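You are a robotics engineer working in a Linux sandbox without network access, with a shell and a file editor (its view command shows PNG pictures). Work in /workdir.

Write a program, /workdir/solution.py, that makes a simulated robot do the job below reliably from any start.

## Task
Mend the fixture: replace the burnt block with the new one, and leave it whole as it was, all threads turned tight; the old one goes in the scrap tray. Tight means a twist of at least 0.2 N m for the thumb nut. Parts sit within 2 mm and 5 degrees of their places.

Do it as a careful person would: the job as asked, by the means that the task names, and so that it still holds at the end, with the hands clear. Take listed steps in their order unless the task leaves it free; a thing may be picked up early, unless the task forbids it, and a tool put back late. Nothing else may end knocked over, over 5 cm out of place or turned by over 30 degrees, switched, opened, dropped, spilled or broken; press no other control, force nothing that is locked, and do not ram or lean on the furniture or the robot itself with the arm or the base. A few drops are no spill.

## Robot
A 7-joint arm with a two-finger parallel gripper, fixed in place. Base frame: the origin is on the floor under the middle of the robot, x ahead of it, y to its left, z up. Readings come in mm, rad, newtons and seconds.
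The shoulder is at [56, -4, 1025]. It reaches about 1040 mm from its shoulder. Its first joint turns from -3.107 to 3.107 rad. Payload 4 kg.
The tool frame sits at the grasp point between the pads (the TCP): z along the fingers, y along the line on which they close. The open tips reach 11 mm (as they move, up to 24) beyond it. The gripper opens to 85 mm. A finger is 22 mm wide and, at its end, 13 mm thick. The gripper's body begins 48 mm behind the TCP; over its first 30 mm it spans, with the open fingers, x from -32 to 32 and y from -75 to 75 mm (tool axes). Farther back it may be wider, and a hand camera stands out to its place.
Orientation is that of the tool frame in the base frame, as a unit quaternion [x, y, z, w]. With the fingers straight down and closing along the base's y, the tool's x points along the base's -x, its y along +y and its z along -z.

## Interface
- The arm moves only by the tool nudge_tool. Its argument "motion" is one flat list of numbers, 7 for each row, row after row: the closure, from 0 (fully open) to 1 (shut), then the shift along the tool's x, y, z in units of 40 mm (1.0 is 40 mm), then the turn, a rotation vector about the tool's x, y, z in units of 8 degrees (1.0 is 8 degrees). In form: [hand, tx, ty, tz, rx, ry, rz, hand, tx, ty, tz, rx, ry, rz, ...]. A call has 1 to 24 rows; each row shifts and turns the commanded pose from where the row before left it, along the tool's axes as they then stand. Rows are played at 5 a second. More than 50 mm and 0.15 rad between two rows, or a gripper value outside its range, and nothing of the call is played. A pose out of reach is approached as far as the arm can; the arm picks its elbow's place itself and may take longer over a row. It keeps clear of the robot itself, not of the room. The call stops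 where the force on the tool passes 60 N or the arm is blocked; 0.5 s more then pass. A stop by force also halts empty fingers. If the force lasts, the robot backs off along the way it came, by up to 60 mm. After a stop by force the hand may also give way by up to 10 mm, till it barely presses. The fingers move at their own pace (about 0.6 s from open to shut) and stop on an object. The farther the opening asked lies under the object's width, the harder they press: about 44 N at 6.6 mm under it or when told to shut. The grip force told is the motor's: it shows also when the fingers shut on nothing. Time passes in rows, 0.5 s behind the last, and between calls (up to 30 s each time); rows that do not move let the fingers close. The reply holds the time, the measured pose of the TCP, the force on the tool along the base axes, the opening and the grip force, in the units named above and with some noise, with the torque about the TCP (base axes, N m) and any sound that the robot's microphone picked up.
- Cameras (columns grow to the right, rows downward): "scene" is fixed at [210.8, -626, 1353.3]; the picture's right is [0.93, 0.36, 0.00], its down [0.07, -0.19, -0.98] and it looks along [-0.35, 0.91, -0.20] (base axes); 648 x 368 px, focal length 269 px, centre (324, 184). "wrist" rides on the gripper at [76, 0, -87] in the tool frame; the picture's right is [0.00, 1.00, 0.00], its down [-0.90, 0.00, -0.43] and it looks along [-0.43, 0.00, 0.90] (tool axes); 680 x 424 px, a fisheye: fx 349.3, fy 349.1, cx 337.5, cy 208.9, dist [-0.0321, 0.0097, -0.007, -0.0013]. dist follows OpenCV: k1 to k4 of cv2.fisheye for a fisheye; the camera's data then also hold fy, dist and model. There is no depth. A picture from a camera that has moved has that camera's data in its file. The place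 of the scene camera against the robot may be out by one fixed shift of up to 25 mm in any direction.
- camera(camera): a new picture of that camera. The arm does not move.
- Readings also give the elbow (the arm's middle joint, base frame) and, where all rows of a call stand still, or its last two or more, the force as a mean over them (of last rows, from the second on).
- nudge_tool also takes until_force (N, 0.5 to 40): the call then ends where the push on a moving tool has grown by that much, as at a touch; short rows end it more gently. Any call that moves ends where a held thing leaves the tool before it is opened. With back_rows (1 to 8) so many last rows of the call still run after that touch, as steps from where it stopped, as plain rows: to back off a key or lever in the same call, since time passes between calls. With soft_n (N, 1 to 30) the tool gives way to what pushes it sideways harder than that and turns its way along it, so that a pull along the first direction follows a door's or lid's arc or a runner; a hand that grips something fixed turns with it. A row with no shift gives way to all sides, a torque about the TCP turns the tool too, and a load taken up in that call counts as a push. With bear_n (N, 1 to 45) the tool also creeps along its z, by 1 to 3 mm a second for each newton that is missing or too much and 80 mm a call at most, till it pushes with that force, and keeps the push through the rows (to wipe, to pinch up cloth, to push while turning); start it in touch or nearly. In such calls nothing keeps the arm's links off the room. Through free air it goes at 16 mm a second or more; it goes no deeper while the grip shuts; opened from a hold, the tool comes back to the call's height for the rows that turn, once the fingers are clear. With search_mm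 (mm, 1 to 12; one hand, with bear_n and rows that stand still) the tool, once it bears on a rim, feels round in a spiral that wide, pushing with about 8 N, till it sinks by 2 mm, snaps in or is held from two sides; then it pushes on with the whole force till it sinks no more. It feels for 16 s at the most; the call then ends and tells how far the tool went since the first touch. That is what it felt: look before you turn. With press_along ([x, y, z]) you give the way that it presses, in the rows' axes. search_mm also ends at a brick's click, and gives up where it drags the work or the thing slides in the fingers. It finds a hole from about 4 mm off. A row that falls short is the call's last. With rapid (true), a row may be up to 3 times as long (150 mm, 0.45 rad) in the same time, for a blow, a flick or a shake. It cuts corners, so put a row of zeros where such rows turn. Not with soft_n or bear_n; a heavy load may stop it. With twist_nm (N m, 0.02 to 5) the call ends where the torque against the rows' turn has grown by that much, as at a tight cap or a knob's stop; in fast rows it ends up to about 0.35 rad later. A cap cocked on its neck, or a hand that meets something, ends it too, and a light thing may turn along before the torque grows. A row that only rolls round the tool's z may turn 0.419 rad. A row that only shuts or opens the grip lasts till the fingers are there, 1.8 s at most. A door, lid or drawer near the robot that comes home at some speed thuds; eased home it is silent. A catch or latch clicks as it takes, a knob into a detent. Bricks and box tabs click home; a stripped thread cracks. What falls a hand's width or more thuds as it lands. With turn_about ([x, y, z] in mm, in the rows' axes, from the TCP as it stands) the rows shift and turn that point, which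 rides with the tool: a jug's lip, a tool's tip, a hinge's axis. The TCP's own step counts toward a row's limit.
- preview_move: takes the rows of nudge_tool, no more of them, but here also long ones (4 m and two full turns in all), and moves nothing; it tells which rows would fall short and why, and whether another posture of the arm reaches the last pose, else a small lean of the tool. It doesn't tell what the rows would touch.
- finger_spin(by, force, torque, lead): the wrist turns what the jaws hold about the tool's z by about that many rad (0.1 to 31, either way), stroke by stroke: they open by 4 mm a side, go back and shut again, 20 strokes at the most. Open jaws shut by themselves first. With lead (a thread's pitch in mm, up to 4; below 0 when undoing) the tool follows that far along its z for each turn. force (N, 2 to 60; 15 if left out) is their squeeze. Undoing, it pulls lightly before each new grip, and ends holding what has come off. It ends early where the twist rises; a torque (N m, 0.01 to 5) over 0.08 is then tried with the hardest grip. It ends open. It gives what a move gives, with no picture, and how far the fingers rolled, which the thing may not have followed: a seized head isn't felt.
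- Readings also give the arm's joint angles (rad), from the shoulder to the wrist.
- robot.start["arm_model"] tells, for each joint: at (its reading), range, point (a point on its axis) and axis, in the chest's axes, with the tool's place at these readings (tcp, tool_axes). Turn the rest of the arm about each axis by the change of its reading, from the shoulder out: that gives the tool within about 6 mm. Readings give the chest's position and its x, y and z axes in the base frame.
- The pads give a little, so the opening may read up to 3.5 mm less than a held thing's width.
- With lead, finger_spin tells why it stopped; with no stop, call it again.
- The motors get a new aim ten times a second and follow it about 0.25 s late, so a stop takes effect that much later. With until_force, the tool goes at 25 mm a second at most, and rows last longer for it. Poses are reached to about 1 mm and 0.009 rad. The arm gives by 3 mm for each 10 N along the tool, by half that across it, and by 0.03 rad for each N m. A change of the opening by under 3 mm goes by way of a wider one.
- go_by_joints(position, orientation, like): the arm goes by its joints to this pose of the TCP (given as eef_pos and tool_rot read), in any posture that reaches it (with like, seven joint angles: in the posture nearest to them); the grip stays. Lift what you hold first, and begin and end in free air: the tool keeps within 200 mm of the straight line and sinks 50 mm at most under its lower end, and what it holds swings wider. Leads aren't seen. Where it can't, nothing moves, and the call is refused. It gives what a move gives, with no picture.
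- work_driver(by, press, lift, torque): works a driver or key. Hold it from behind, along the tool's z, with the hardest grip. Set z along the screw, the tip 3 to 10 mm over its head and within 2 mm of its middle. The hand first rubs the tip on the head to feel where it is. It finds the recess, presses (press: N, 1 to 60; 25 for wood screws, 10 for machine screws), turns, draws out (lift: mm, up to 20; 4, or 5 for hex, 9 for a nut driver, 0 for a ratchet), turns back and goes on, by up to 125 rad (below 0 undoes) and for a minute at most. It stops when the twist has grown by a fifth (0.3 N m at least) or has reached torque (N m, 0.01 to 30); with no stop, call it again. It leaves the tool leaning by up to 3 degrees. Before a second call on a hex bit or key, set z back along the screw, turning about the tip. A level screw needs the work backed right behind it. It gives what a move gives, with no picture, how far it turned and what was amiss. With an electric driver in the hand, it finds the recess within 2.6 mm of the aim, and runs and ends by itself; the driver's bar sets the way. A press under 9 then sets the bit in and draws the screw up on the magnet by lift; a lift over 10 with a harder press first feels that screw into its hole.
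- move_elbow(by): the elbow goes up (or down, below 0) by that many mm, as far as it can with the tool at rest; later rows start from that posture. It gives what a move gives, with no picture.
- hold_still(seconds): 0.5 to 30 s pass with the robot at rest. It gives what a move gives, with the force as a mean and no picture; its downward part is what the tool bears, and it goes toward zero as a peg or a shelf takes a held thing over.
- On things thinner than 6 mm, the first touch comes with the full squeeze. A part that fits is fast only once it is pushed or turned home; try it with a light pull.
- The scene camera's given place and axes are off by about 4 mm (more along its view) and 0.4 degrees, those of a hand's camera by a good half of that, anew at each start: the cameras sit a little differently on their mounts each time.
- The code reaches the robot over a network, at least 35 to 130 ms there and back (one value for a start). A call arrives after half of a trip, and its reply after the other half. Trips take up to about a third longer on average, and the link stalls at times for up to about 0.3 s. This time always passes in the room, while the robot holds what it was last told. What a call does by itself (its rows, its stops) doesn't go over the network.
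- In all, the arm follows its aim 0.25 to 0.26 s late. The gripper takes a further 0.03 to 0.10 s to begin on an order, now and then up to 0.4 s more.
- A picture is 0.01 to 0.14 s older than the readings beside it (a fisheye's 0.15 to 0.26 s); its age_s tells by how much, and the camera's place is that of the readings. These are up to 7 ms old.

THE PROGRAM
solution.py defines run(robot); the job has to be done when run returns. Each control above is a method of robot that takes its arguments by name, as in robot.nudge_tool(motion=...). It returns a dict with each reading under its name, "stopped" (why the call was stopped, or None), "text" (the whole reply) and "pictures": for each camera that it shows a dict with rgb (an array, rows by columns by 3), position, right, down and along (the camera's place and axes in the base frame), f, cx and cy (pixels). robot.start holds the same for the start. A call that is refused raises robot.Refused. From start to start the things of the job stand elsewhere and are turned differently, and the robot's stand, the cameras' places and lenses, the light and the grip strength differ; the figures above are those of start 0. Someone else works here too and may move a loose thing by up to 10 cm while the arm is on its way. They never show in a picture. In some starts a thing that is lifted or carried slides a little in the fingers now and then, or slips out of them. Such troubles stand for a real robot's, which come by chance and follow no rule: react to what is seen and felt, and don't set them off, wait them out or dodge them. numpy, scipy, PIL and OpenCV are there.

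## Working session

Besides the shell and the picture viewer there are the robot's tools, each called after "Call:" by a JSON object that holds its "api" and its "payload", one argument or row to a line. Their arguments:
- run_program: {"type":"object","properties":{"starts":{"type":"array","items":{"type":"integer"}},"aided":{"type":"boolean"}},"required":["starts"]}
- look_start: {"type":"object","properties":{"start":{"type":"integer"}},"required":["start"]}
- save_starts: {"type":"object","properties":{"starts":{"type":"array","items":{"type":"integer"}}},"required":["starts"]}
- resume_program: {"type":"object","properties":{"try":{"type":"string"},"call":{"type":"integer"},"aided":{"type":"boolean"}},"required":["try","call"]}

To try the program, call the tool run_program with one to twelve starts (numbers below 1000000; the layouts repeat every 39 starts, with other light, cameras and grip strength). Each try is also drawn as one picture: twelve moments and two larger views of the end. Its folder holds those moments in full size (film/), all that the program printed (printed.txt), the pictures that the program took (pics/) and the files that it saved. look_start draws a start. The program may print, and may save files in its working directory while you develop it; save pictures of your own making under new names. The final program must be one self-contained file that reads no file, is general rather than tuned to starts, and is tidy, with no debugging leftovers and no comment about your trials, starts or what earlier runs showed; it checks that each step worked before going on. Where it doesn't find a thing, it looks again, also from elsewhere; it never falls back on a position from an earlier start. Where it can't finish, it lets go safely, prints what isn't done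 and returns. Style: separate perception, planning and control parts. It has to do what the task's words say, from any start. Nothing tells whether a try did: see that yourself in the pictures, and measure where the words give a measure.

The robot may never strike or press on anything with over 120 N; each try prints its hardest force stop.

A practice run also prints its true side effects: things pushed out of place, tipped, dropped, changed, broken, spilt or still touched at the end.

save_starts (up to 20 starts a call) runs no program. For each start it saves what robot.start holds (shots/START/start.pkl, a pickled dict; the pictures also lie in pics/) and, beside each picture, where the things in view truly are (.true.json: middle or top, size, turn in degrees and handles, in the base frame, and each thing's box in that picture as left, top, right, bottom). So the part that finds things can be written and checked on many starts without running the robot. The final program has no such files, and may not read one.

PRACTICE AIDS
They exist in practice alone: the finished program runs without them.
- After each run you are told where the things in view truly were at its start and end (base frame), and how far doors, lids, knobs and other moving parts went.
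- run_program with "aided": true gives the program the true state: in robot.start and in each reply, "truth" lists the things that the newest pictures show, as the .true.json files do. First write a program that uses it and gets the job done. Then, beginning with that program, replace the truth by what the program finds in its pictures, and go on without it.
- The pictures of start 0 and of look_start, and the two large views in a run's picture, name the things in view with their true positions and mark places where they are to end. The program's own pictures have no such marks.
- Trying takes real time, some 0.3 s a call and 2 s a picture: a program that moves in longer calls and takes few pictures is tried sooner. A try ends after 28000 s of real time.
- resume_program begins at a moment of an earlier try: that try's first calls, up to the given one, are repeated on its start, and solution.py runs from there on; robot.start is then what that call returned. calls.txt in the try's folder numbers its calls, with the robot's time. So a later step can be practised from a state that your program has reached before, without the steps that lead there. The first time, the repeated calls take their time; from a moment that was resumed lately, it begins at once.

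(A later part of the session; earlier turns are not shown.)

```bash
cd /workdir && sed -n 310,420p src/60_job.py
```

```text
            turn = abs(self.reach.bearing(tool) - self.arm.bearing)
            room = -1 if is_among(tool, self.failed_grips[1:]) else min(finger_room(tool, width + 11, others), 4)
            return 0.2 * turn + 1.5 * (width != part.kind.widths[0]) - room

        return min(grasps(part.kind, part.place, self.floor_under(part.place), self.reach, 0.0), key=cost)

    def find(self, part):
        """Brings the hand over the part and measures how it lies."""
        for _ in range(0 if part.astray else 4):
            tool, width = self.plan_grasp(part)
            self.arm.ask_gap(width + 11)
            over = max(part.place[2, 3] + part.kind.top + 10 + FINGER_REACH, self.clear_height())
            self.arm.travel(self.reach.leaned(shifted(tool, (over - tool[2, 3]) * UP)), self.clear_height())
            view = self.arm.look()
            expected, place = part.place, self.spot(part, view, part.place[:3, 3], 130)
            if place is None:
                break
            part.seen_at(place)
            self.follow_nuts([view], but=part)
            if apart(place, expected) < 4:
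                return
        self.locate(part)

    def pick(self, part):
        """Grips a part that has just been measured and lifts it."""
        arm = self.arm
        tool, width = self.plan_grasp(part)
        cramped = finger_room(tool, width + 11, self.obstacles(part)) < (0 if self.failed_grips else -1.5)
        if cramped or tilt(part.place) > UPRIGHT or is_among(tool, self.failed_grips[1:]):
            self.pinch(part)
            self.lay_out(part)
            raise Stopped(f"the {part.name} had to be laid out first")
        arm.ask_gap(width + 11)
        above = shifted(tool, (part.place[2, 3] + part.kind.top + 6 + FINGER_REACH - tool[2, 3]) * UP)
        arm.travel(above, arm.tool[2, 3])
        arm.trim(above, 0.7)
        part.doubted = not self.is_still_there(part) and not part.doubted
        if part.doubted:
            raise Stopped(f"the {part.name} is no longer under the hand")
        part.astray = True
        self.failed_grips.append(tool)
        if not arm.move(tool, 4, until_force=6):
            raise Stopped(f"the fingers met something beside the {part.name}")
        arm.trim(tool, 0.5, 4)
        arm.set_gap(width - 11)
        note("pick", part.name, self.describe(arm.tool), arm.gap, arm.reading["grip_force"])
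        if not arm.holds(width):
            raise Stopped(f"the {part.name} is not between the fingers")
        self.take(part, squared_up(part.kind, inverse(arm.tool) @ part.place))
        if not arm.go_vertically(part.kind.top + 14 if part is self.plate else 12, 20, 4):
            raise Stopped(f"the {part.name} did not come up")

    def is_still_there(self, part):
        """Whether a fresh look shows the part where it was last measured."""
        seen, support = fit_resting([self.arm.look()], part.kind, part.place, self.things(part))
        note("last look", part.name, support, apart(seen, part.place))
        return support > GOOD_FIT and apart(seen, part.place) < 4

    def take(self, part, grip):
        self.held, self.grip, self.arm.load = part, grip, self.arm.gap
        part.astray, self.failed_grips = False, []

    def pinch(self, part):
        """Grips a part that leans, has toppled or lies close to something."""
        arm, scene = self.arm, (part.place, self.obstacles(part), self.reach, self.failed_grips)
        way = plan_plate_pinch(*scene) if part is self.plate else plan_pinch(part.kind, *scene)
        if way is None:
            raise Unfinished(f"the {part.name} lies where the fingers cannot grip it")
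        note("pinch", self.describe(way.tool), way.opening, way.cost)
        self.failed_grips.append(way.tool)
        arm.ask_gap(way.opening)
        far, near = (way.tool @ pose((0, 0, -back)) for back in (40, 14))
        arm.travel(self.reach.leaned(far), self.clear_height(), 25)
        if arm.move(near, 4, until_force=6):
            arm.trim(near, 0.5)
            arm.move(way.tool, 2, until_force=6)
        if np.linalg.norm(arm.tool[:3, 3] - way.tool[:3, 3]) > 3:
            raise Stopped(f"the fingers met something beside the {part.name}")
        arm.trim(way.tool, 0.4, 4)
        arm.shut_gently()
        note("pinched", self.describe(arm.tool), arm.gap, arm.reading["grip_force"], arm.reading["wrist_force"])
        if not arm.holds(way.width):
            raise Stopped(f"the {part.name} is not between the fingers")
        self.take(part, inverse(arm.tool) @ way.gripped_place)

    def lay_out(self, part):
        """Sets a pinched part on its flat place so that it drops upright, or at least nearer to that."""
        arm = self.arm
        part.astray = True
        goal = plan_lay_out(part.kind, self.grip, arm.load, part.rest, self.obstacles(part), self.reach, arm.bearing)
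        note("lay out", self.describe(goal), self.describe(goal @ self.grip))
        try:
            if not arm.go_vertically(10, 20, 3):
                raise Stopped(f"the {part.name} did not come up")
            self.withdraw()
            arm.travel(shifted(goal, 15 * UP), self.clear_height(), 20)
            arm.go_vertically(-25, 4, 2)
            note("laid", self.describe(arm.tool @ self.grip), arm.reading["wrist_force"])
        finally:
            self.release()
        arm.move(arm.tool @ pose((0, 0, -40)), 4, until_force=10)

    def check_grip(self):
        """Measures how the part lies in the fingers."""
        before = self.grip  # dev
        self.grip = find_grip(self.arm.look(), self.held.kind, self.grip)
        note("grip", self.held.name, self.grip[:3, 3], self.grip[:3, 3] - before[:3, 3], rotvec(self.grip @ inverse(before)) / DEG)

    def choose_turn(self, place):
        """The place turned for the held part: the plate as it was, else with room for the fingers and little turn."""
        arm, others = self.arm, self.obstacles(self.held)
```

```bash
cd /workdir && cat src/40_planning.py src/50_control.py
```

```text
# ----------------------------------------------------------------------------------------------
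# Planning
# ----------------------------------------------------------------------------------------------

SWEEP = 135 * DEG
BEARING_LIMIT = 150 * DEG
AZIMUTH_RANGE = (-140 * DEG, 90 * DEG)
LEAN_RANGE, ROLL_LIMIT = (-25 * DEG, 50 * DEG), 25 * DEG


def tool_down(place, camera_heading, lean=0.0):
    """The tool pointing down, its camera on the side given; with lean the fingers swing that way."""
    return level(*place, camera_heading) @ pose(turn=(np.pi, 0, 0)) @ pose(turn=(0, lean, 0))


def slanted(place, camera_heading, lean, roll):
    """The tool leaned and also rolled, so that one finger comes lower than the other."""
    return tool_down(place, camera_heading) @ pose(turn=(roll, 0, 0)) @ pose(turn=(0, lean, 0))


SLANTS = np.array([slanted((0, 0, 0), 0, lean, roll) for lean in np.linspace(*LEAN_RANGE, 16)
                   for roll in np.linspace(-ROLL_LIMIT, ROLL_LIMIT, 11)])


class Reach:
    """Which poses the arm can take, judged from its model."""

    def __init__(self, start):
        model = start["arm_model"]
        joints = np.array(model["point"])
        self.shoulder = np.array(start["chest position"]) + [*joints[0, :2], joints[1, 2]]
        self.length = np.linalg.norm(joints[3] - joints[1]) + np.linalg.norm(joints[5] - joints[3]) - 8
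        self.hand = np.linalg.norm(joints[5] - model["tcp"])

    def outward(self, place):
        return heading(place - self.shoulder)

    def bearing(self, tool):
        """Where the camera stands, counted from straight outward; the wrist ends near a half turn."""
        return wrap(heading(tool[:3, 0]) - self.outward(tool[:3, 3]))

    def allows(self, tool):
        return np.linalg.norm(apply(tool, (0, 0, -self.hand)) - self.shoulder) <= self.length

    def is_easy(self, tool):
        """Whether a slanted pose is well within what the wrist and the elbow can do."""
        span = np.linalg.norm(apply(tool, (0, 0, -self.hand)) - self.shoulder)
        pointing = tool[:2, 2] @ unit((tool[:3, 3] - self.shoulder)[:2])
        return 330 < span < self.length - 5 and pointing > -0.3 and abs(self.bearing(tool)) < SWEEP

    def leaned(self, tool):
        """The pose, leaned toward the robot about the fingertips as far as the reach demands."""
        tips = apply(tool, (0, 0, FINGER_REACH))
        axis = unit(np.cross(tips - self.shoulder, UP))
        for angle in np.arange(0, 45, 0.5) * DEG:
            turned = pose(tips, axis * angle) @ shifted(tool, -tips)
            if self.allows(turned):
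                break
        return turned


def grasps(kind, place, floor, reach, bearing):
    """The ways to grip a part as (tool pose, width), with the bearing to aim for if it is round."""
    tips = max(place[2, 3] + kind.tips, floor + 1.5)
    point = np.r_[apply(place, (0, 0, max(kind.tips, 0) + 3))[:2], tips + FINGER_REACH]
    if not kind.symmetry:
        ways = [(reach.outward(point) + bearing + k * 15 * DEG, kind.widths[0]) for k in range(-6, 7)]
    else:
        ways = [(heading(place[:3, 0]) + k * np.pi / 2 + half, width)
                for k, width in enumerate(kind.widths) for half in (0, np.pi)]
    tools = [(tool_down(point, way), width) for way, width in ways]
    return [(reach.leaned(tool), width) for tool, width in tools if abs(reach.bearing(tool)) < BEARING_LIMIT]


def outside_of_hand():
    """Points on the outside of the hand's half at y > 0: those that move with the finger, and the others."""
    x, y, back = np.meshgrid(np.linspace(-1, 1, 5), np.linspace(0, 1, 4), np.arange(0, 31, 5))
    outer = (np.abs(x) == 1) | (y % 1 == 0) | (back == 0)
    thickness = FINGER_THICKNESS + 0.12 * back
    finger = np.stack([x * FINGER_WIDTH / 2, y * thickness, FINGER_REACH - back], axis=-1)[outer]
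    links = [(x, y, FINGER_REACH - back) for x in (-17, 0, 17)
             for y, back in ((22, 32), (8, 42), (32, 42), (14, 56), (40, 56))]
    body = [(x, y, z) for x in (-36, 36) for y in range(6, 80, 14) for z in (-46, -62, -80)]
    body += [(106, y, -70) for y in (0, 16, 32)]
    body += [point for z in (-100, -120, -140) for point in circle((0, 0, z), 54, 20)[0][:10]]
    return np.vstack([finger, links]), np.array(body)


FINGER_POINTS, BODY_POINTS = outside_of_hand()


def hand_points(gap):
    """Points on the outside of the hand at this opening, in the tool frame."""
    half = np.vstack([FINGER_POINTS + (0, gap / 2, 0), BODY_POINTS])
    return np.vstack([half, half * (1, -1, 1)])


def finger_room(tool, gap, obstacles):
    """The least distance, up to 10 mm, from the hand at this opening to the obstacles."""
    points = hand_points(gap)
    return min(10, *(shape.distances(apply(inverse(place) @ tool, points)).min() for shape, place in obstacles))


def is_among(tool, others):
    """Whether the fingers would stand about as they do in one of the other tool poses."""
    tips = pose((0, 0, FINGER_REACH))
    changes = [inverse(other @ tips) @ tool @ tips for other in others]
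    return any(np.linalg.norm(change[:3, 3]) < 5 and min(abs(change[1, 1]), change[2, 2]) > 0.98 for change in changes)


Pinch = namedtuple("Pinch", "cost tool opening width gripped_place")


def contact(kind, grip):
    """How the pads meet a part that has this pose in the tool frame.

    Gives the middle and the width of what is between them, how far within their edges they
    touch it, and the angle by which the two touches are askew.
    """
    points = apply(grip, kind.skin)
    insets = np.minimum(FINGER_WIDTH / 2 - np.abs(points[:, 0]), FINGER_REACH - points[:, 2])
    points, insets = points[insets > -1.5], insets[insets > -1.5]
    if len(points) < 50:
        return 0.0, 0.0, -10.0, 0.0
    ends = points[:, 1].min(), points[:, 1].max()
    touches = [np.abs(points[:, 1] - end) < 0.7 for end in ends]
    skew = np.arccos(unit(points[touches[1]].mean(0) - points[touches[0]].mean(0))[1])
    return np.mean(ends), np.ptp(ends), min(insets[touch].max() for touch in touches), skew


def righting(kind, grip, width):
    """The slanted tool that lets a held part go best, and by how much that is then still too steep."""
    ups = SLANTS[:, 2, :3].T
    overhang = (apply(grip, kind.skin[::20]) @ ups).min(0) - (hand_points(width + 9)[::3] @ ups).min(0)
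    steep = np.maximum(np.arccos(np.clip(grip[:3, 2] @ ups, -1, 1)) - kind.settles, 0)
    best = np.argmin(steep + 0.2 * np.arccos(-ups[2].clip(-1, 1)) + 0.1 * np.maximum(overhang - 5, 0))
    return SLANTS[best], steep[best]


def plan_pinch(kind, place, obstacles, reach, failed, spare=8.0):
    """The best Pinch for a part that the usual grip does not suit, or None."""
    def judge(choice):
        spoke, aligned, lean, along, depth = choice
        spoke = np.round(spoke / (np.pi / 2)) * np.pi / 2 if kind.symmetry else spoke
        axis = place[:3, :3] @ (np.cos(spoke), np.sin(spoke), 0)
        roll = np.clip(-np.arcsin(np.clip(axis[2], -1, 1)) * min(aligned, 1), -ROLL_LIMIT, ROLL_LIMIT)
        tool = slanted(middle, heading(axis) + np.pi / 2, lean, roll) @ pose((along, 0, depth - FINGER_REACH))
        centre, width, inset, skew = contact(kind, inverse(tool) @ place)
        tool = tool @ pose((0, centre, 0))
        if inset < -1 or width > 60 or not reach.is_easy(tool) or is_among(tool, failed):
            return 1e3, choice, None
        room = min(finger_room(tool, gap, obstacles) for gap in (width, width + spare))
        lack = max(0.4 - room, 0) + max(1.5 - inset, 0) + max(skew / DEG - 24, 0) / 4
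        cost = 8 * righting(kind, inverse(tool) @ place, width)[1] + 6 * skew + 1.5 * np.arccos(-tool[2, 2])
        cost += 5 * lack + 0.1 * abs(along) - min(inset, 5) - 1.5 * min(room, 2)
        return cost, choice, None if lack else Pinch(cost, tool, width + spare, width, place)

    chance, middle = np.random.default_rng(0), apply(place, kind.skin.mean(0))
    obstacles = [(shape, at) for shape, at in obstacles if shape.distances(apply(inverse(at), [middle])) < 150]
    low = np.array([0, 0, LEAN_RANGE[0], -kind.outline[0] / 2, -8])
    high = np.array([2 * np.pi, 2, LEAN_RANGE[1], kind.outline[0] / 2, 20])
    ways = sorted(map(judge, chance.uniform(low, high, (2000, 5))), key=lambda way: way[0])[:10]
    for stride in np.geomspace(0.12, 0.01, 8):
        broods = [np.clip(chance.normal(way[1], stride * (high - low), (25, 5)), low, high) for way in ways]
        ways = [min([way, *map(judge, brood)], key=lambda way: way[0]) for way, brood in zip(ways, broods)]
    note("pinches", " ".join(f"{w[0]:.1f}{'x' * (w[2] is None)}" for w in ways))
    return cheapest(way[2] for way in ways)


def cheapest(pinches):
    return min(filter(None, pinches), key=lambda pinch: pinch.cost, default=None)


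def plan_upending(place, obstacles, reach, failed):
    """For a steeply leaning plate: a Pinch whose closing stands it on its low edge, or None."""
    side = -np.sign(place[2, 1])
    pivot = apply(place, (0, side * 18, 0))
    stood = level(*pivot, heading(place[:3, 0])) @ pose(turn=(-side * np.pi / 2, 0, 0)) @ pose((0, -side * 18, 0))
    high_corner = apply(place, (0, -side * 18, 0))
    opening = 2 * np.hypot(*(high_corner - pivot)[:2]) + 18
    tools = [tool_down(np.r_[apply(stood, (along, 0, 4))[:2], high_corner[2] - depth + FINGER_REACH],
                       heading(place[:3, 0]) + half)
             for along in sorted(range(-36, 37, 2), key=abs) for depth in (12, 9, 6) for half in (0, np.pi)]
    for tool in tools:
        room = min(finger_room(tool, gap, obstacles) for gap in np.linspace(8, opening, 6))
        if room > 1.5 and reach.is_easy(tool) and not is_among(tool, failed):
            return Pinch(0.0, tool, opening, PLATE.top, stood)
    return None


def plan_plate_pinch(place, obstacles, reach, failed):
    """A Pinch that upends the plate, spans it, or takes a rail with one finger's corner in the window."""
    upending = plan_upending(place, obstacles, reach, failed) if tilt(place) > 42 * DEG else None
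    if upending:
        return upending
    rails = [plan_pinch(RAIL, equal, obstacles + [(BESIDE_RAIL, equal)], reach, failed, 3.5)
             for equal in equal_places(PLATE, place)]
    rails = [rail._replace(gripped_place=place) for rail in rails if rail]
    return cheapest([plan_pinch(PLATE, place, obstacles, reach, failed), *rails])


def plan_lay_out(kind, grip, width, rest, obstacles, reach, bearing):
    """The tool pose that brings a pinched part to a flat place, as upright as may be."""
    tool = righting(kind, grip, width)[0]
    points = apply(tool @ grip, kind.skin)
    tool = shifted(tool, -np.r_[points[:, :2].mean(0), points[:, 2].min()])
    lengthwise = heading((tool @ grip)[:3, 0])
    spots = [rest] if kind is not NEW_BLOCK else [shifted(rest, shift) for shift in circle((0, 0, 0), 15, 6)[0]]
    tools = [spot @ level(0, 0, 0, yaw * DEG - lengthwise) @ tool
             for spot in spots for yaw in range(0, 360, 180 if kind is PLATE else 15)]
    thrift = 4.0 if kind is PLATE else 0.5
    return max(tools, key=lambda way: 30 * reach.is_easy(way) - thrift * abs(reach.bearing(way) - bearing)
               + finger_room(shifted(way, 6 * UP), width + 9, obstacles))


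def squared_up(kind, grip):
    """A part's pose in the tool frame once the pads have brought it to their middle and their planes."""
    across = grip[1, :3] * (np.abs(grip[1, :3]) == np.abs(grip[1, :3]).max() if kind.symmetry else [1, 1, 0])
    turn = np.cross(grip[:3, :3] @ unit(across), (0, 1, 0))
    grip = slid(grip, (0, 0, 0, *turn))
    return shifted(grip, (0, -apply(grip, (0, 0, kind.top / 2))[1], 0))


def equal_places(kind, place):
    """The poses in which a part looks and works as it does in this one."""
    step = kind.symmetry or 10 * DEG
    return [place @ level(0, 0, 0, yaw) for yaw in np.arange(0, 2 * np.pi - 0.01, step)]


# ----------------------------------------------------------------------------------------------
# Control
# ----------------------------------------------------------------------------------------------

FULL_GAP = 85.0
GIVE = np.array([0.15, 0.15, 0.3])


class Unfinished(Exception):
    """The job cannot go on."""


class Stopped(Unfinished):
    """A move ended early or a step did not work out; it may be tried again."""


class Arm:
    """Moves the tool, always starting from its measured pose; load is the width of what it carries."""

    def __init__(self, robot):
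        self.robot, self.reading = robot, robot.start
        self.reach = Reach(robot.start)
        self.closure = 0.0
        self.load = None
        self.mount_error = np.eye(4)
        self.gains = white_balance(robot.start["pictures"]["wrist"]["rgb"])

    @property
    def tool(self):
        return pose(self.reading["eef_pos"], Rotation.from_quat(self.reading["tool_rot"]).as_matrix())

    @property
    def gap(self):
        return self.reading["finger_gap"]

    @property
    def bearing(self):
        last_joint = self.reading["joint angles"][6]
        return last_joint + wrap(self.reach.bearing(self.tool) - last_joint)

    def holds(self, width):
        return abs(self.gap - width) < 4.5 and self.reading["grip_force"] > 5

    def check_load(self):
        if self.load is not None and not self.holds(self.load):
            raise Stopped("the part left the fingers")

    def row(self, shift=(0, 0, 0), turn=(0, 0, 0)):
        return [self.closure, *(np.asarray(shift) / 40), *(np.asarray(turn) / (8 * DEG))]

    def rows_between(self, start, goal, step):
        turn = rotvec(inverse(start) @ goal)
        way = goal[:3, 3] - start[:3, 3]
        count = int(max(np.linalg.norm(way) / step, np.linalg.norm(turn) / 0.14)) + 1
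        axes = [start[:3, :3] @ pose(turn=turn * k / count)[:3, :3] for k in range(count)]
        return [self.row(now.T @ way / count, turn / count) for now in axes]

    def rows_to_roll(self, angle, rise=0.0, step=0.41):
        """Rows that turn the tool anticlockwise, seen from above, while it rises."""
        count = int(abs(angle) / step) + 1
        return [self.row((0, 0, -rise / count), (0, 0, -angle / count))] * count

    def play(self, rows, **options):
        """Plays the rows and tells whether they ran to their end."""
        for first in range(0, len(rows), 24):
            motion = [float(value) for row in rows[first:first + 24] for value in row]
            self.reading = self.robot.nudge_tool(motion=motion, **options)
            self.check_load()
            if self.reading["stopped"] or "out of reach" in self.reading["text"]:
                return False
        return True

    def move(self, goal, step=40.0, **options):
        """A straight move, after a roll the way round that the wrist allows."""
        roll = self.reach.bearing(goal) - self.bearing
        roll = roll if abs(roll) > 0.4 else 0.0
        rows = self.rows_to_roll(roll) if roll else []
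        done = self.play(rows + self.rows_between(self.tool @ level(0, 0, 0, -roll), goal, step), **options)
        return done or (not options and "robot's body" in self.reading["text"] and self.swing_to(goal))

    def swing_to(self, goal):
        """Goes to the goal by the joints, which also takes a raised elbow past the robot's own mast."""
        try:
            self.reading = self.robot.go_by_joints(position=goal[:3, 3].tolist(), like=self.reading["joint angles"],
                                                   orientation=Rotation.from_matrix(goal[:3, :3]).as_quat().tolist())
        except self.robot.Refused:
            return False
        self.check_load()
        return not self.reading["stopped"]

    def travel(self, goal, clear_height, step=40.0):
        """Goes to the goal by way of a height at which nothing is in the way."""
        now = self.tool
        if apart(now, goal) > 6 or np.linalg.norm(rotvec(inverse(now) @ goal)) > 0.1:
            if now[2, 3] < clear_height - 2:
                self.move(self.reach.leaned(shifted(now, (clear_height - now[2, 3]) * UP)), step)
            if goal[2, 3] < clear_height - 2:
                self.arrive(self.reach.leaned(shifted(goal, (clear_height - goal[2, 3]) * UP)), step)
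        self.arrive(goal, step)

    def arrive(self, goal, step):
        if not self.move(goal, step):
            raise Stopped(self.reading["stopped"] or "the aim is out of reach")
        for _ in range(3):
            if np.linalg.norm(self.tool[:3, 3] - goal[:3, 3]) < 8:
                return
            self.pause()
        raise Stopped("the arm fell short of its aim")

    def trim(self, goal, tolerance, tries=8):
        """Takes out what is left of a move's error, in steps smaller than that error."""
        for _ in range(tries):
            error = inverse(self.tool) @ goal
            shift, turn = error[:3, 3], rotvec(error)
            there = np.hypot(*shift[:2]) < tolerance and abs(shift[2]) < 1 and np.linalg.norm(turn) < 0.008
            if there or np.linalg.norm(self.reading["wrist_force"]) > 6:
                return
            self.play([self.row(0.7 * shift, 0.7 * turn), self.row()])

    def go_vertically(self, rise, force, step):
        """Moves up or down till the force is felt; tells whether the whole way was free."""
        now = self.tool
        return self.play(self.rows_between(now, shifted(now, rise * UP), step), until_force=force)

    def feel_for_hole(self):
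        down = self.tool[:3, :3].T @ -UP
        self.play([self.row()] * 2, bear_n=8.0, search_mm=4.0, press_along=[float(x) for x in down])
        self.ease()

    def ease(self):
        """Gives way to what is left of a load on the tool."""
        for _ in range(3):
            force = self.tool[:3, :3].T @ self.reading["wrist_force"]
            if np.linalg.norm(force) > 4:
                self.play([self.row(0.8 * GIVE * force), self.row()])

    def ask_gap(self, gap):
        """Sets the opening that the next rows ask for."""
        self.closure = float(np.clip(1 - gap / FULL_GAP, 0, 1))

    def set_gap(self, gap):
        self.ask_gap(gap)
        self.play([self.row()])

    def shut_gently(self):
        """Shuts the fingers step by step till they hold something."""
        while self.closure < 1 and self.reading["grip_force"] < 25:
            self.set_gap(FULL_GAP * (1 - self.closure) - 6)

    def pause(self):
        self.reading = self.robot.hold_still(seconds=0.5)

    def look(self):
        """A view from the hand camera, taken once the joints have come to rest."""
        for _ in range(6):
            before = np.array(self.reading["joint angles"])
            self.pause()
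            self.check_load()
            if np.abs(self.reading["joint angles"] - before).max() < 0.0025:
                break
        picture = self.robot.camera(camera="wrist")["pictures"]["wrist"]
        return View(picture, self.tool, self.gap, self.mount_error, self.gains)
```

```bash
cd /workdir && cat src/10_geometry.py src/20_models.py; cat dev/use.py; cat /tmp/t.py; cat build.py
```

```text
"""Mend the fixture: swap its burnt block for the new one and screw the clamp plate down again.

Lengths are in mm, angles in rad, poses are 4 x 4 matrices in the robot's base frame.
The parts of this file: geometry, models of the parts, perception, planning, control, the job.
"""
from collections import namedtuple

import cv2
import numpy as np
from scipy.spatial import ConvexHull
from scipy.spatial.transform import Rotation

# ----------------------------------------------------------------------------------------------
# Geometry
# ----------------------------------------------------------------------------------------------

UP = np.array([0.0, 0.0, 1.0])
DEG = np.pi / 180


def pose(place=(0, 0, 0), turn=(0, 0, 0)):
    """A pose from a place and a rotation vector or matrix."""
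    turn = np.asarray(turn, float)
    result = np.eye(4)
    result[:3, :3] = turn if turn.ndim == 2 else Rotation.from_rotvec(turn).as_matrix()
    result[:3, 3] = place
    return result


def level(x, y, z, yaw=0.0):
    return pose((x, y, z), (0, 0, yaw))


def inverse(frame):
    return pose(-frame[:3, :3].T @ frame[:3, 3], frame[:3, :3].T)


def apply(frame, points):
    return np.asarray(points, float) @ frame[:3, :3].T + frame[:3, 3]


def shifted(frame, shift):
    return pose(frame[:3, 3] + shift, frame[:3, :3])


def rotvec(matrix):
    return Rotation.from_matrix(matrix[:3, :3]).as_rotvec()


def heading(vector):
    return np.arctan2(vector[1], vector[0])


def tilt(frame):
    """The angle between a frame's z axis and the vertical, upward."""
    return np.arccos(np.clip(frame[2, 2], -1, 1))


def wrap(angle, period=2 * np.pi):
    return (angle + period / 2) % period - period / 2


def unit(vectors):
    return vectors / np.maximum(np.linalg.norm(vectors, axis=-1, keepdims=True), 1e-9)


def apart(a, b):
    """The level distance between two poses."""
    return np.hypot(*(a[:2, 3] - b[:2, 3]))


# ----------------------------------------------------------------------------------------------
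# Models of the parts
#
# A loose part's frame lies in the middle of its underside, x along its length. The fixture's
# frame lies on its deck between the two studs, x along the plate, y toward the copper ring.
# ----------------------------------------------------------------------------------------------

STUD_X, STUD_TOP, PIN_TOP = 46.0, 26.0, 5.0
PLATE_Z, NUT_Z, GUIDE_TOP = 5.9, 13.8, 7.0
DECK = (-75.0, 75.0, -22.0, 150.0)
DECK_HEIGHT = 35.0
RING = (0.0, 84.0, 0.8)
WINDOW_X, WINDOW_Y = 11.6, 9.7
PITCH, THREAD_LENGTH = 1.0, 6.5
TRAY_FLOOR, TRAY_RIM = 4.0, 30.0
FINGER_REACH, FINGER_WIDTH, FINGER_THICKNESS = 23.5, 22.0, 13.0


def circle(centre, radius, count):
    """Points and tangents along a level circle."""
    angles = (np.arange(count) + 0.5) * 2 * np.pi / count
    spokes = np.column_stack([np.cos(angles), np.sin(angles), np.zeros(count)])
    return np.array(centre) + radius * spokes, np.cross(UP, spokes)


def line(start, end, spacing):
    """Points and tangents along a straight edge, without its corners."""
    start, way = np.array(start, float), np.subtract(end, start)
    count = max(2, int(np.linalg.norm(way) / spacing))
    return start + np.linspace(0, 1, count + 2)[1:-1, None] * way, np.tile(unit(way), (count, 1))


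def rectangle(x0, x1, y0, y1, z, spacing):
    corners = [(x0, y0, z), (x1, y0, z), (x1, y1, z), (x0, y1, z)]
    return [line(corners[i - 1], corners[i], spacing) for i in range(4)]


def rim(radius, z, side):
    """A circle round the z axis that is an edge only on its near (1) or its far (-1) side."""
    points, tangents = circle((0, 0, z), radius, 48)
    return points, tangents, side * np.cross(tangents, UP)


def box(x0, x1, y0, y1, z0, z1):
    """A convex solid as outward normals and their offsets."""
    return np.vstack([np.eye(3), -np.eye(3)]), np.array([x1, y1, z1, -x0, -y0, -z0], float)


def drum(radius, z0, z1, x=0.0):
    spokes = circle((0, 0, 0), 1.0, 16)[0]
    return np.vstack([spokes, UP, -UP]), np.r_[radius + x * spokes[:, 0], z1, -z0]


class Shape:
    """The edges by which a rigid thing is seen and the convex solids with which it hides."""

    def __init__(self, edges, solids):
        self.points = np.vstack([edge[0] for edge in edges] or [np.zeros((0, 3))])
        self.tangents = np.vstack([edge[1] for edge in edges] or [np.zeros((0, 3))])
        self.facing = np.vstack([edge[2] if len(edge) > 2 else 0 * edge[0] for edge in edges] or [np.zeros((0, 3))])
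        self.solids = solids

    def distances(self, points):
        """About how far each point is from the solids; below 0 inside."""
        return np.min([(points @ normals.T - offsets).max(1) for normals, offsets in self.solids], axis=0)

    def hides(self, eye, points):
        """Which points cannot be seen from the eye; all in the shape's own frame."""
        hidden = np.zeros(len(points), bool)
        for normals, offsets in self.solids:
            rate = (eye - points) @ normals.T + 1e-9
            crossing = (offsets - 0.3 - points @ normals.T) / rate
            hidden |= np.where(rate < 0, crossing, 0).max(1) < np.where(rate > 0, crossing, 1).min(1)
        return hidden

    def skin(self):
        """Points about 1 mm apart on the outside of a part's solids, and their normals."""
        grid = np.mgrid[-60:61, -18:19, 0:27].reshape(3, -1).T
        depth, outward = np.full(len(grid), np.inf), np.zeros(grid.shape)
        for normals, offsets in self.solids:
            heights = grid @ normals.T - offsets
            nearer = heights.max(1) < depth
            depth[nearer], outward[nearer] = heights.max(1)[nearer], normals[heights.argmax(1)[nearer]]
        outer = np.abs(depth + 0.4) < 0.5
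        return (grid - depth[:, None] * outward)[outer], outward[outer]


def fixture_shape():
    """The fixture as it is met, with the plate and the nuts on."""
    edges = [circle(RING, 21.8, 40), circle(RING, 8.0, 20)]
    solids = [box(-60, 60, -18, 18, 0, NUT_Z - 0.3), box(-11, 11, -9, 9, 0, 23)]
    for side in (-1, 1):
        edges.append(circle((side * STUD_X, 0, NUT_Z + 16.8), 3.45, 16))
        edges.append(line((-32, side * 17.9, NUT_Z - 0.1), (32, side * 17.9, NUT_Z - 0.1), 3))
        solids.append(drum(13.5, NUT_Z + 7, NUT_Z + 16.6, side * STUD_X))
        for y in (32.15, 105.15):
            edges += rectangle(side * 45.1, side * 54.85, y, y + 29.7, GUIDE_TOP, 3)
    return Shape(edges, solids)


def bare_fixture_shape():
    """The deck with its foot, guides, studs, collars and pins."""
    solids = [box(*DECK, -DECK_HEIGHT, 0), box(-91, 91, -5, 133, -DECK_HEIGHT, 4 - DECK_HEIGHT),
              box(-45, 45, 135, 145, 0, GUIDE_TOP)]
    for side in (-1, 1):
        solids += [box(side * 50 - 5, side * 50 + 5, y, y + 30, 0, GUIDE_TOP) for y in (32, 105)]
        solids += [drum(3, 0, STUD_TOP, side * STUD_X), drum(8, 0, PLATE_Z - 0.3, side * STUD_X),
                   drum(1.8, 0, PIN_TOP, side * 19)]
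    return Shape([], solids)


def nut_shape():
    edges = [circle((0, 0, 16.9), 3.65, 32), rim(13.4, 16.9, 1), rim(13.85, 16.3, -1), rim(13.8, 8.2, 1),
             circle((0, 0, 0), 3.4, 16), circle((0, 0, 0), 7.5, 24)]
    return Shape(edges, [drum(13.2, 8.2, 16.3), drum(7.5, 0, 8.7)])


def plate_shape():
    edges = rectangle(-59.9, 59.9, -17.9, 17.9, 7.8, 3) + rectangle(-59.9, 59.9, -17.9, 17.9, 0.1, 3)
    edges += rectangle(-WINDOW_X, WINDOW_X, -WINDOW_Y, WINDOW_Y, 7.8, 2)
    edges += [circle((side * STUD_X, 0, 7.8), 3.7, 20) for side in (-1, 1)]
    return Shape(edges, [box(-60, 60, -18, 18, 0, 7.8)])


def turned_over(plate):
    """The pose in which the plate fills the same room with its other face up."""
    return plate @ pose((0, 0, PLATE.top), (np.pi, 0, 0))


def block_shape():
    edges = rectangle(-26, 26, -11, 11, 6, 2) + rectangle(-26, 26, -11, 11, 0, 2)
    for side in (-1, 1):
        edges += [circle((side * 19, 0, z), 2.45, 14) for z in (0, 6)]
        edges.append(line((side * 10.9, -7, 6), (side * 10.9, 7, 6), 2))
        points, tangents = line((side * 10.95, -7, 19), (side * 10.95, 7, 19), 2)
        edges.append((points, tangents, np.tile((-side, 0, 0), (len(points), 1))))
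    prongs = [drum(1.5, 19, 26, side * 4.5) for side in (-1, 1)]
    return Shape(edges, [box(-26, 26, -11, 11, 0, 6), box(-11, 11, -9, 9, 5, 19.2), *prongs])


def tray_shape():
    walls = [box(x - 2, x + 2, -75, 75, 0, TRAY_RIM) for x in (-58, 58)]
    return Shape([], walls + [box(-60, 60, y - 2, y + 2, 0, TRAY_RIM) for y in (-73, 73)])


def hand_shape(gap):
    """The fingers with their links and the gripper's body, in the tool frame."""
    inner = gap / 2
    tip = FINGER_REACH - 12 * (gap / 85) ** 3
    solids = [box(-34, 34, -75, 75, -90, -46)]
    for y0, y1, x, z in ((inner - 1.5, inner + 15, 12.5, tip + 1), (inner + 3, inner + 45, 21, tip - 26)):
        solids += [box(-x, x, y0, y1, -50, z), box(-x, x, -y1, -y0, -50, z)]
    return Shape([], solids)


class Kind:
    """How a kind of part looks and how it is gripped.

    outline: length and width as seen from above, at the height 'seen_at'; top: its height;
    colour: ranges of hue in degrees, saturation and value; symmetry: the turn about z after
    which it is the same; widths: what the fingers span across and along it; tips: how far over
    its underside the fingertips end; settles: the slope at which it may be let go.
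    """

    def __init__(self, shape, outline, seen_at, top, colour, symmetry, widths=(), tips=0.0, settles=0.0):
        self.shape, self.outline, self.seen_at, self.top = shape, outline, seen_at, top
        self.colour, self.symmetry, self.widths, self.tips = colour, symmetry, widths, tips
        self.settles = settles
        self.skin, self.normals = shape.skin()


RED = ((-25, 13), (0.40, 1), (0.15, 1))
ORANGE = ((14, 46), (0.50, 1), (0.20, 1))
YELLOW = ((32, 70), (0.50, 1), (0.05, 1))
LEMON = ((39, 70), (0.50, 1), (0.05, 1))
COPPER = ((0, 70), (0.10, 1), (0.10, 1))
BROWN = ((-40, 45), (0.10, 0.75), (0.03, 0.45))
BLUE = ((203, 245), (0.22, 1), (0.12, 1))
TEAL = ((130, 203), (0.15, 1), (0.10, 1))
GREY = ((-60, 300), (0, 0.24), (0.22, 1))

FIXTURE, BARE_FIXTURE = fixture_shape(), bare_fixture_shape()
GROUND = Shape([], [box(*DECK, -DECK_HEIGHT, 0), box(-2000, 2000, -2000, 2000, -500, -DECK_HEIGHT)])
NUT = Kind(nut_shape(), (25, 25), 13, 17, RED, 0, (27,), 3.5, 12 * DEG)
PLATE = Kind(plate_shape(), (120, 36), 8, 8, GREY, np.pi, (36,), -6.0, 8 * DEG)
RAIL = Kind(Shape([], [box(-WINDOW_X, WINDOW_X, WINDOW_Y, 18, 0, 7.8)]), (23, 8), 8, 8, GREY, np.pi, settles=8 * DEG)
BESIDE_RAIL = Shape([], [box(x0, x1, -18, y1, 0, 7.8) for x0, x1, y1 in
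                         ((-60, -WINDOW_X, 18), (WINDOW_X, 60, 18), (-60, 60, -WINDOW_Y))])
NEW_BLOCK = Kind(block_shape(), (52, 22), 6, 26, ORANGE, np.pi, (18, 22), 7.5, 25 * DEG)
OLD_BLOCK = Kind(block_shape(), (52, 22), 6, 26, BROWN, np.pi, (18, 22), 7.5, np.pi)
TRAY = Kind(tray_shape(), (120, 150), TRAY_RIM, TRAY_RIM, YELLOW, np.pi)

import glob,pickle,sys,re,json
for _f in sorted(glob.glob('/workdir/src/*.py')): exec(open(_f).read())
np.set_printoptions(suppress=True,linewidth=170,precision=2)
def note(*a): print(*a)
def oldview(f,err=np.eye(4)):
    L=pickle.load(open(f,'rb')); l=L['last']
    v=View(L['pictures']['wrist'],pose(l['eef_pos'],Rotation.from_quat(l['tool_rot']).as_matrix()),l['finger_gap'],err,np.ones(3,np.float32)); v.truth=L.get('truth'); return v
def overlay(v,things,s=3,margin=15,size=None):
    im=cv2.resize(v.rgb[...,::-1].astype(np.uint8),None,fx=s,fy=s,interpolation=cv2.INTER_CUBIC); allp=[]
    for sh,pl in things:
        P=apply(pl,sh.points); ok=edges_in_sight(v,sh,pl,things); uv=v.project(P); allp.append(uv)
        for p in uv[ok]: cv2.circle(im,tuple(np.round((p+0.5)*s-0.5).astype(int).tolist()),1,(0,255,0),-1)
    if margin is None: return im
    a=np.vstack(allp); lo=np.maximum(a.min(0)-margin,0); hi=np.minimum(a.max(0)+margin,[680,424])
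    c=im[int(lo[1]*s):int(hi[1]*s),int(lo[0]*s):int(hi[0]*s)]
    return c if c.size else im[:10,:10]
def sheet(ims,cols,out='/tmp/a.png'):
    h=max(i.shape[0] for i in ims); w=max(i.shape[1] for i in ims)
    o=np.zeros(((len(ims)+cols-1)//cols*h,cols*w,3),np.uint8)
    for i,im in enumerate(ims): o[i//cols*h:i//cols*h+im.shape[0], i%cols*w:i%cols*w+im.shape[1]]=im
    cv2.imwrite(out,o)
def exactF(c):
    U=np.array([1,-1,0])/2**.5; V=np.array([1,1,0])/2**.5; c=np.array(c,float)
    p=(round((c@U+130)/50)*50-130)*U+(round((c@V-523)/50)*50+523)*V
    return level(p[0],p[1],785,-45*DEG)
def readlog(run):
    out=[]; f=open(f'/workdir/runs/{run}/log.pkl','rb')
    while True:
        try: out.append(pickle.load(f))
        except Exception: return out
def pic_of(r):
    p=dict(r['pictures']['wrist']); p['rgb']=cv2.imdecode(p['rgb'],1); return p
def calib_of(run):
    l=[x for x in open(f'/workdir/runs/{run}/notes.txt') if 'calibrated' in x][-1]
    a=[float(x) for x in re.findall(r'-?\d+\.\d*',l.split('calibrated')[1])]
    return level(*a[1:4],a[4]*DEG),pose(a[5:8],np.array(a[8:11])*DEG)
def views_of(run):
    L=readlog(run); F,E=calib_of(run); out={}
    for i,(n,k,r) in enumerate(L):
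        if n=='camera':
            l=next(x[2] for x in L[i::-1] if 'eef_pos' in x[2])
            out[i]=View(pic_of(r),pose(l['eef_pos'],Rotation.from_quat(l['tool_rot']).as_matrix()),l['finger_gap'],E,white_balance(pic_of(L[0][2])['rgb'])); out[i].gap=l['finger_gap']
    return F,out
from scipy.optimize import least_squares
def dimfit(make,m0,items,reaches=(3,2,2),free=None):
    """items: (view, pose, doubt6, others). make(m)->Shape with fixed sample count"""
    m=np.array(m0,float); X=[np.zeros(6) for _ in items]
    for reach in reaches:
        sh=make(m); obs=[]
        for (v,pl,db,oth),x in zip(items,X):
            p=nudged(pl,x); seen=edges_in_sight(v,sh,p,oth); ic=inverse(v.camera)@p
            px,n=edge_normals(v,ic,sh.points[seen],sh.tangents[seen]); off,c=nearest_edges(v,px,n,reach); ok=c>10
            obs.append((np.nonzero(seen)[0][ok],(px+off[:,None]*n)[ok],n[ok]))
        for _ in range(3):
            P=make(m).points; Pd=[make(m+1e-3*e).points for e in np.eye(len(m))]; N=len(m)+6*len(items); A=np.zeros((N,N)); b=np.zeros(N); R=[]
            for k,((v,pl,db,oth),(idx,q,n)) in enumerate(zip(items,obs)):
                f=lambda P,x:((v.project(apply(nudged(pl,x),P[idx]))-q)*n).sum(1)
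                r=f(P,X[k]); J=np.array([(f(p,X[k])-r)/1e-3 for p in Pd]+[(f(P,X[k]+1e-5*e)-r)/1e-5 for e in np.eye(6)]).T
                w=1/(1+(r/(0.25*reach))**2); ii=np.r_[np.arange(len(m)),len(m)+6*k+np.arange(6)]
                A[np.ix_(ii,ii)]+=J.T@(J*w[:,None]); b[ii]+=J.T@(w*r); R.append((idx,r))
            pr=np.r_[np.full(len(m),1/4.),np.concatenate([1/np.array(i[2],float)**2 for i in items])]
            d=-np.linalg.solve(A+np.diag(pr),b+pr*np.r_[m-m0,np.concatenate(X)]); m+=d[:len(m)]; X=[x+e for x,e in zip(X,d[len(m):].reshape(-1,6))]
    return m,X,R
def crop(v,p,r=70,s=4):
    uv=v.project(np.array([p]))[0]; x,y=np.clip(uv.astype(int),-100,780)
    im=v.rgb[...,::-1].astype(np.uint8); im=cv2.copyMakeBorder(im,500,500,500,500,cv2.BORDER_CONSTANT)
    return cv2.resize(im[y+500-r:y+500+r,x+500-r:x+500+r],None,fx=s,fy=s,interpolation=cv2.INTER_CUBIC)

def view_at(L,i,E):
    l=next(x[2] for x in L[i::-1] if 'eef_pos' in x[2])
    v=View(pic_of(L[i][2]),pose(l['eef_pos'],Rotation.from_quat(l['tool_rot']).as_matrix()),l['finger_gap'],E,white_balance(pic_of(L[0][2])['rgb'])); v.gap=l['finger_gap']; return v

def views_from_pics(run, gaps=None):
    """Views of a final-build run, from its pics folder; the tool pose is derived from the camera's."""
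    L=readlog('049_start16'); r=L[0][2]; p=r['pictures']['wrist']
    tool=pose(r['eef_pos'],Rotation.from_quat(r['tool_rot']).as_matrix())
    mount=inverse(tool)@pose(p['position'],rotvec(np.column_stack([p['right'],p['down'],p['along']])))
    out={}; gains=None
    for f in sorted(glob.glob(f'/workdir/runs/{run}/pics/*_wrist.png')):
        p=json.load(open(f[:-3]+'json')); p['rgb']=cv2.imread(f)[...,::-1].copy(); i=int(f.split('/')[-1][:3])
        if gains is None: gains=white_balance(p['rgb'])
        cam=pose(p['position'],rotvec(np.column_stack([p['right'],p['down'],p['along']])))
        out[i]=View(p,cam@inverse(mount),(gaps or {}).get(i,85),np.eye(4),gains)
    return out
exec(open('/workdir/dev/use.py').read())
V=views_from_pics('050_start482400',{205:29,201:45}); ks=list(V); print(ks)
F,E,s=calibrate([V[k] for k in ks[4:10]],exactF((278,462)))
print(s,F[:3,3],E[:3,3])
for v in V.values(): v.camera=v.stated@E
others=[(BARE_FIXTURE,F),(PLATE.shape,F@pose((0,50,7)))]
for k in (201,205,210,213,216,220):
    p,s=fit_resting([V[k]],OLD_BLOCK,F,others); print(k,s,(inverse(F)@p)[:3,3], colour_cover([V[k]],[likeness(V[k],OLD_BLOCK,F)],OLD_BLOCK,F,others))
vs=[V[k] for k in (210,213,216,220)]; masks=[likeness(v,OLD_BLOCK,F) for v in vs]
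p,s=find_lying(vs,masks,OLD_BLOCK,F[:3,3]+12*UP,others,F); print(s,inverse(F)@p,tilt(p)/DEG)
sheet([overlay(V[205],[(OLD_BLOCK.shape,F)],s=6),crop(V[205],F[:3,3],55,6),overlay(V[216],[(OLD_BLOCK.shape,p)],s=6)],3)
import sys,glob,re
src=''.join(open(f).read() for f in sorted(glob.glob('/workdir/src/*.py')))
if 'final' in sys.argv:
    lines=[l for l in src.split('\n') if not re.match(r'\s*note\(',l) and not l.endswith('# dev')]
    src=re.sub(r'\n\n\n+(    )',r'\n\n\1','\n'.join(lines))
else:
    src+=open('/workdir/dev/harness.py').read()
    for extra in sys.argv[1:]: src+=open(extra).read()
compile(src,'solution.py','exec'); open('/workdir/solution.py','w').write(src); print(len(src.split('\n')),'lines')
```

```bash
cd /workdir && sed -i 's/exactF((278,462))/exactF((278,462,0))/' /tmp/t.py && rm -f /tmp/a.png && python3 /tmp/t.py; ls runs/050_start482400; cat runs/050_start482400/printed.txt; sed -n 283,312p src/60_job.py
```

```text
[0, 2, 8, 13, 17, 22, 26, 29, 34, 37, 97, 102, 106, 163, 167, 171, 176, 180, 193, 197, 201, 205, 210, 213, 216, 220]
0.9694620370864868 [278.65 462.01 784.73] [ 1.77  0.86 -5.07]
201 0.5448858141899109 [ 0.18 -0.4  -0.03] 0.7133914262820513
205 0.44319120049476624 [ 0.45 -0.24 -0.05] 0.6633564862720751
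210 0.5929630994796753 [-0.19  0.3  -0.03] 0.6826553828620507
213 0.41615796089172363 [ 0.12 -0.11 -0.1 ] 0.6954271969379194
216 0.4913500249385834 [-0.06 -0.61 -0.05] 0.656922193350771
220 0.6880160570144653 [-0.53 -0.38 -0.11] 0.5854822107263513
0.3317286541014436 [[ 1.    0.01 -0.01 -0.18]
 [-0.01  1.    0.01 -0.2 ]
 [ 0.01 -0.01  1.    0.43]
 [ 0.    0.    0.    1.  ]] 0.7265061183747746
calls.txt
film
film.png
pics
printed.txt
solution.py
Traceback (most recent call last):
  File "solution.py", line 1718, in run
    step()
    ~~~~^^
  File "solution.py", line 1586, in scrap
    self.persist(attempt, "the burnt block could not be laid in the tray")
    ~~~~~~~~~~~~^^^^^^^^^^^^^^^^^^^^^^^^^^^^^^^^^^^^^^^^^^^^^^^^^^^^^^^^^^
  File "solution.py", line 1508, in persist
    if attempt():
       ~~~~~~~^^
  File "solution.py", line 1576, in attempt
    self.pick(block)
    ~~~~~~~~~^^^^^^^
  File "solution.py", line 1367, in pick
    self.lay_out(part)
    ~~~~~~~~~~~~^^^^^^
  File "solution.py", line 1422, in lay_out
    goal = plan_lay_out(part.kind, self.grip, arm.load, part.rest, self.obstacles(part), self.reach, arm.bearing)
  File "solution.py", line 851, in plan_lay_out
    tools = [spot @ level(0, 0, 0, yaw * DEG - lengthwise) @ tool
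             ~~~~~^~~~~~~~~~~~~~~~~~~~~~~~~~~~~~~~~~~~~~~~
ValueError: matmul: Input operand 0 does not have enough dimensions (has 0, gufunc core with signature (n?,k),(k,m?)->(n?,m?) requires 1)
                    return part.seen_at(place)
        raise Unfinished(f"the {part.name} was not found")

    def loose_nuts(self):
        return [nut for side, nut in self.nuts.items()
                if nut is not self.held and apart(nut.place, self.nut_seat(side)) > 8]

    def follow_nuts(self, views, but=None):
        """Notes where the views show the nuts that lie about, in case they were moved."""
        for nut in self.loose_nuts():
            if nut is not but:
                seen = [self.spot(nut, view, nut.place[:3, 3], 130) for view in views]
                nut.place = min((place for place in seen if place is not None),
                                key=lambda place: apart(place, nut.place), default=nut.place)

    def describe(self, place):  # dev
        local = inverse(self.fixture) @ place  # dev
        return f"({local[0, 3]:.1f},{local[1, 3]:.1f},{local[2, 3]:.1f} yaw {heading(local[:3, 0]) / DEG:.1f} tilt {tilt(local) / DEG:.1f} ends {np.arcsin(local[2, 0]) / DEG:.0f})"  # dev

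    # Picking and placing

    def plan_grasp(self, part):
        """The grip with room for the fingers that asks the least of the wrist."""
        others = self.obstacles(part)

        def cost(way):
            tool, width = way
            turn = abs(self.reach.bearing(tool) - self.arm.bearing)
            room = -1 if is_among(tool, self.failed_grips[1:]) else min(finger_room(tool, width + 11, others), 4)
            return 0.2 * turn + 1.5 * (width != part.kind.widths[0]) - room
```

View /tmp/a.png

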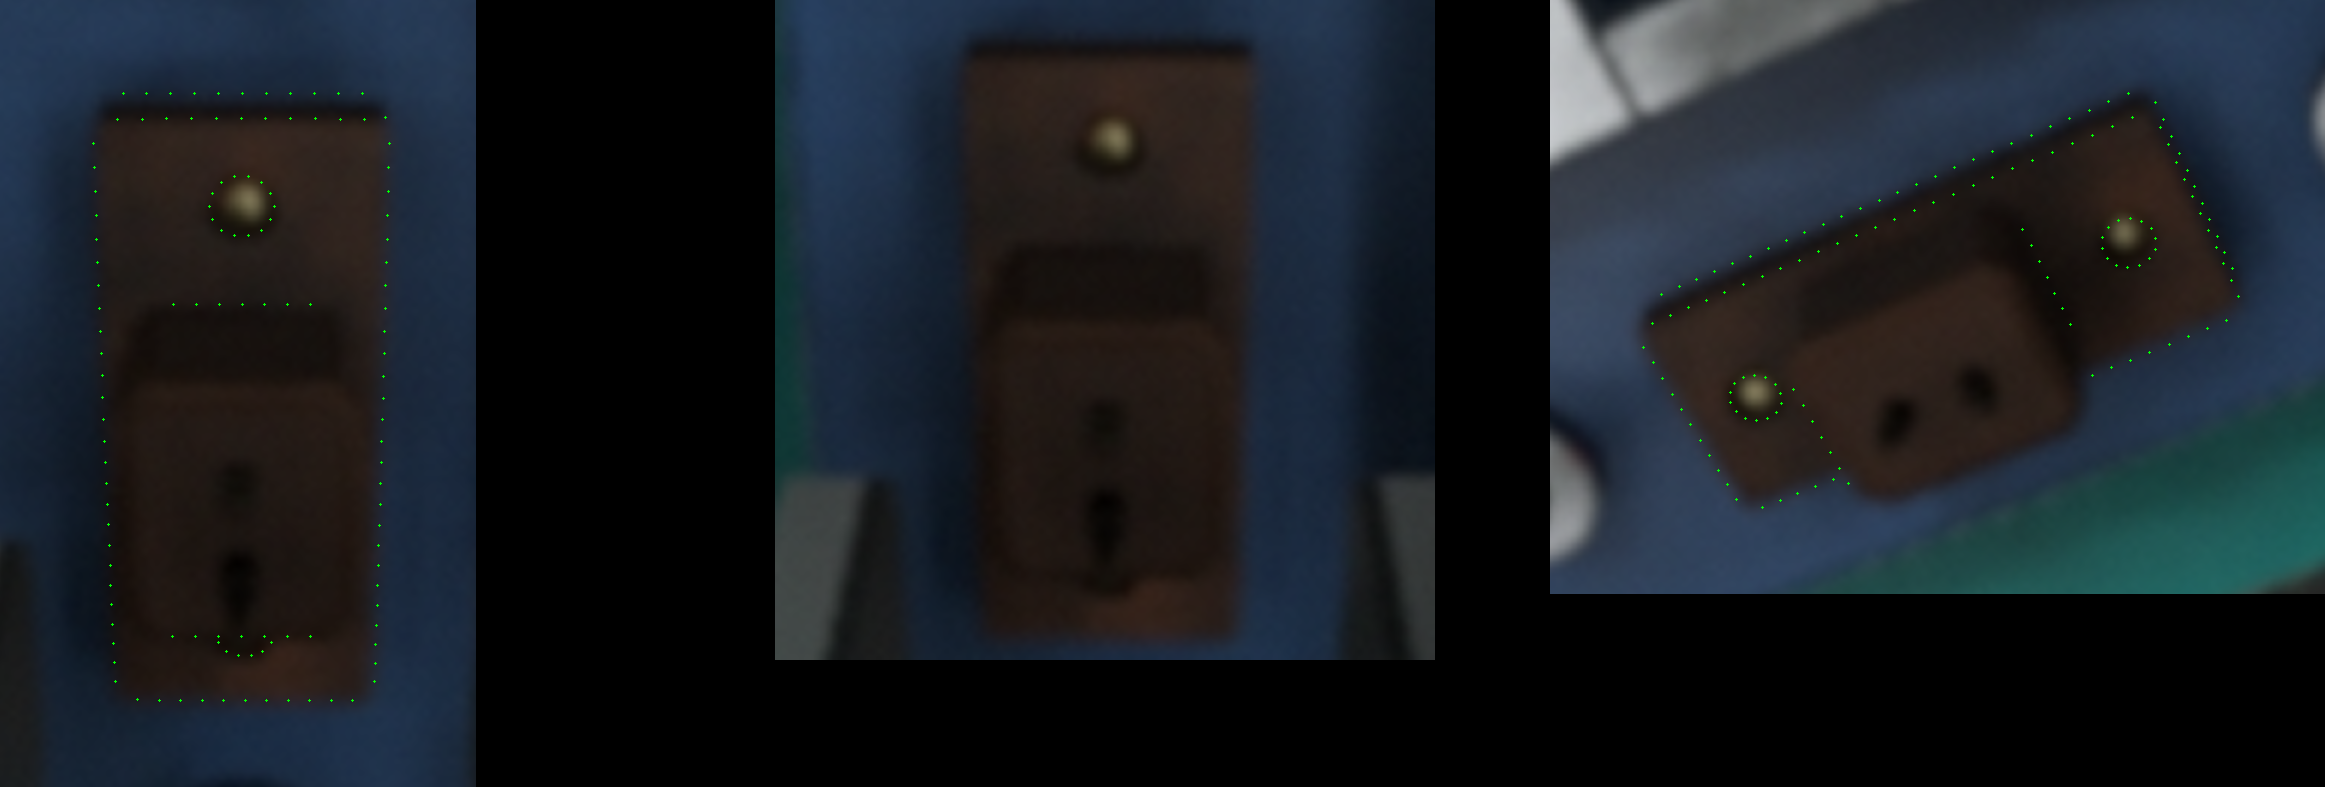

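```bash
cd /workdir && tail -32 runs/050_start482400/calls.txt | cut -c1-200; ls runs/050_start482400/film
```

```text
172 314.4 s nudge_tool
173 315.5 s hold_still
174 315.6 s camera
175 317.4 s nudge_tool
176 318.5 s hold_still
177 318.6 s camera
178 320.6 s nudge_tool
179 321.7 s hold_still
180 321.8 s camera
181 324.1 s nudge_tool
182 325.2 s hold_still
183 326.2 s hold_still
184 326.3 s camera
185 354.1 s nudge_tool
186 354.9 s nudge_tool
187 356.9 s nudge_tool
188 357.9 s nudge_tool
189 358.8 s nudge_tool
190 359.8 s nudge_tool
191 360.8 s nudge_tool
192 361.8 s nudge_tool
193 362.8 s nudge_tool
194 363.8 s nudge_tool
195 364.8 s nudge_tool
196 366.9 s nudge_tool
197 367.9 s nudge_tool
198 368.9 s nudge_tool
199 369.9 s nudge_tool
200 370.9 s nudge_tool
201 371.9 s nudge_tool
202 372.9 s nudge_tool
203 373.9 s nudge_tool
00_0s.png
01_18s.png
02_48s.png
03_65s.png
04_89s.png
05_110s.png
06_143s.png
07_173s.png
08_215s.png
09_255s.png
10_316s.png
11_374s.png
```

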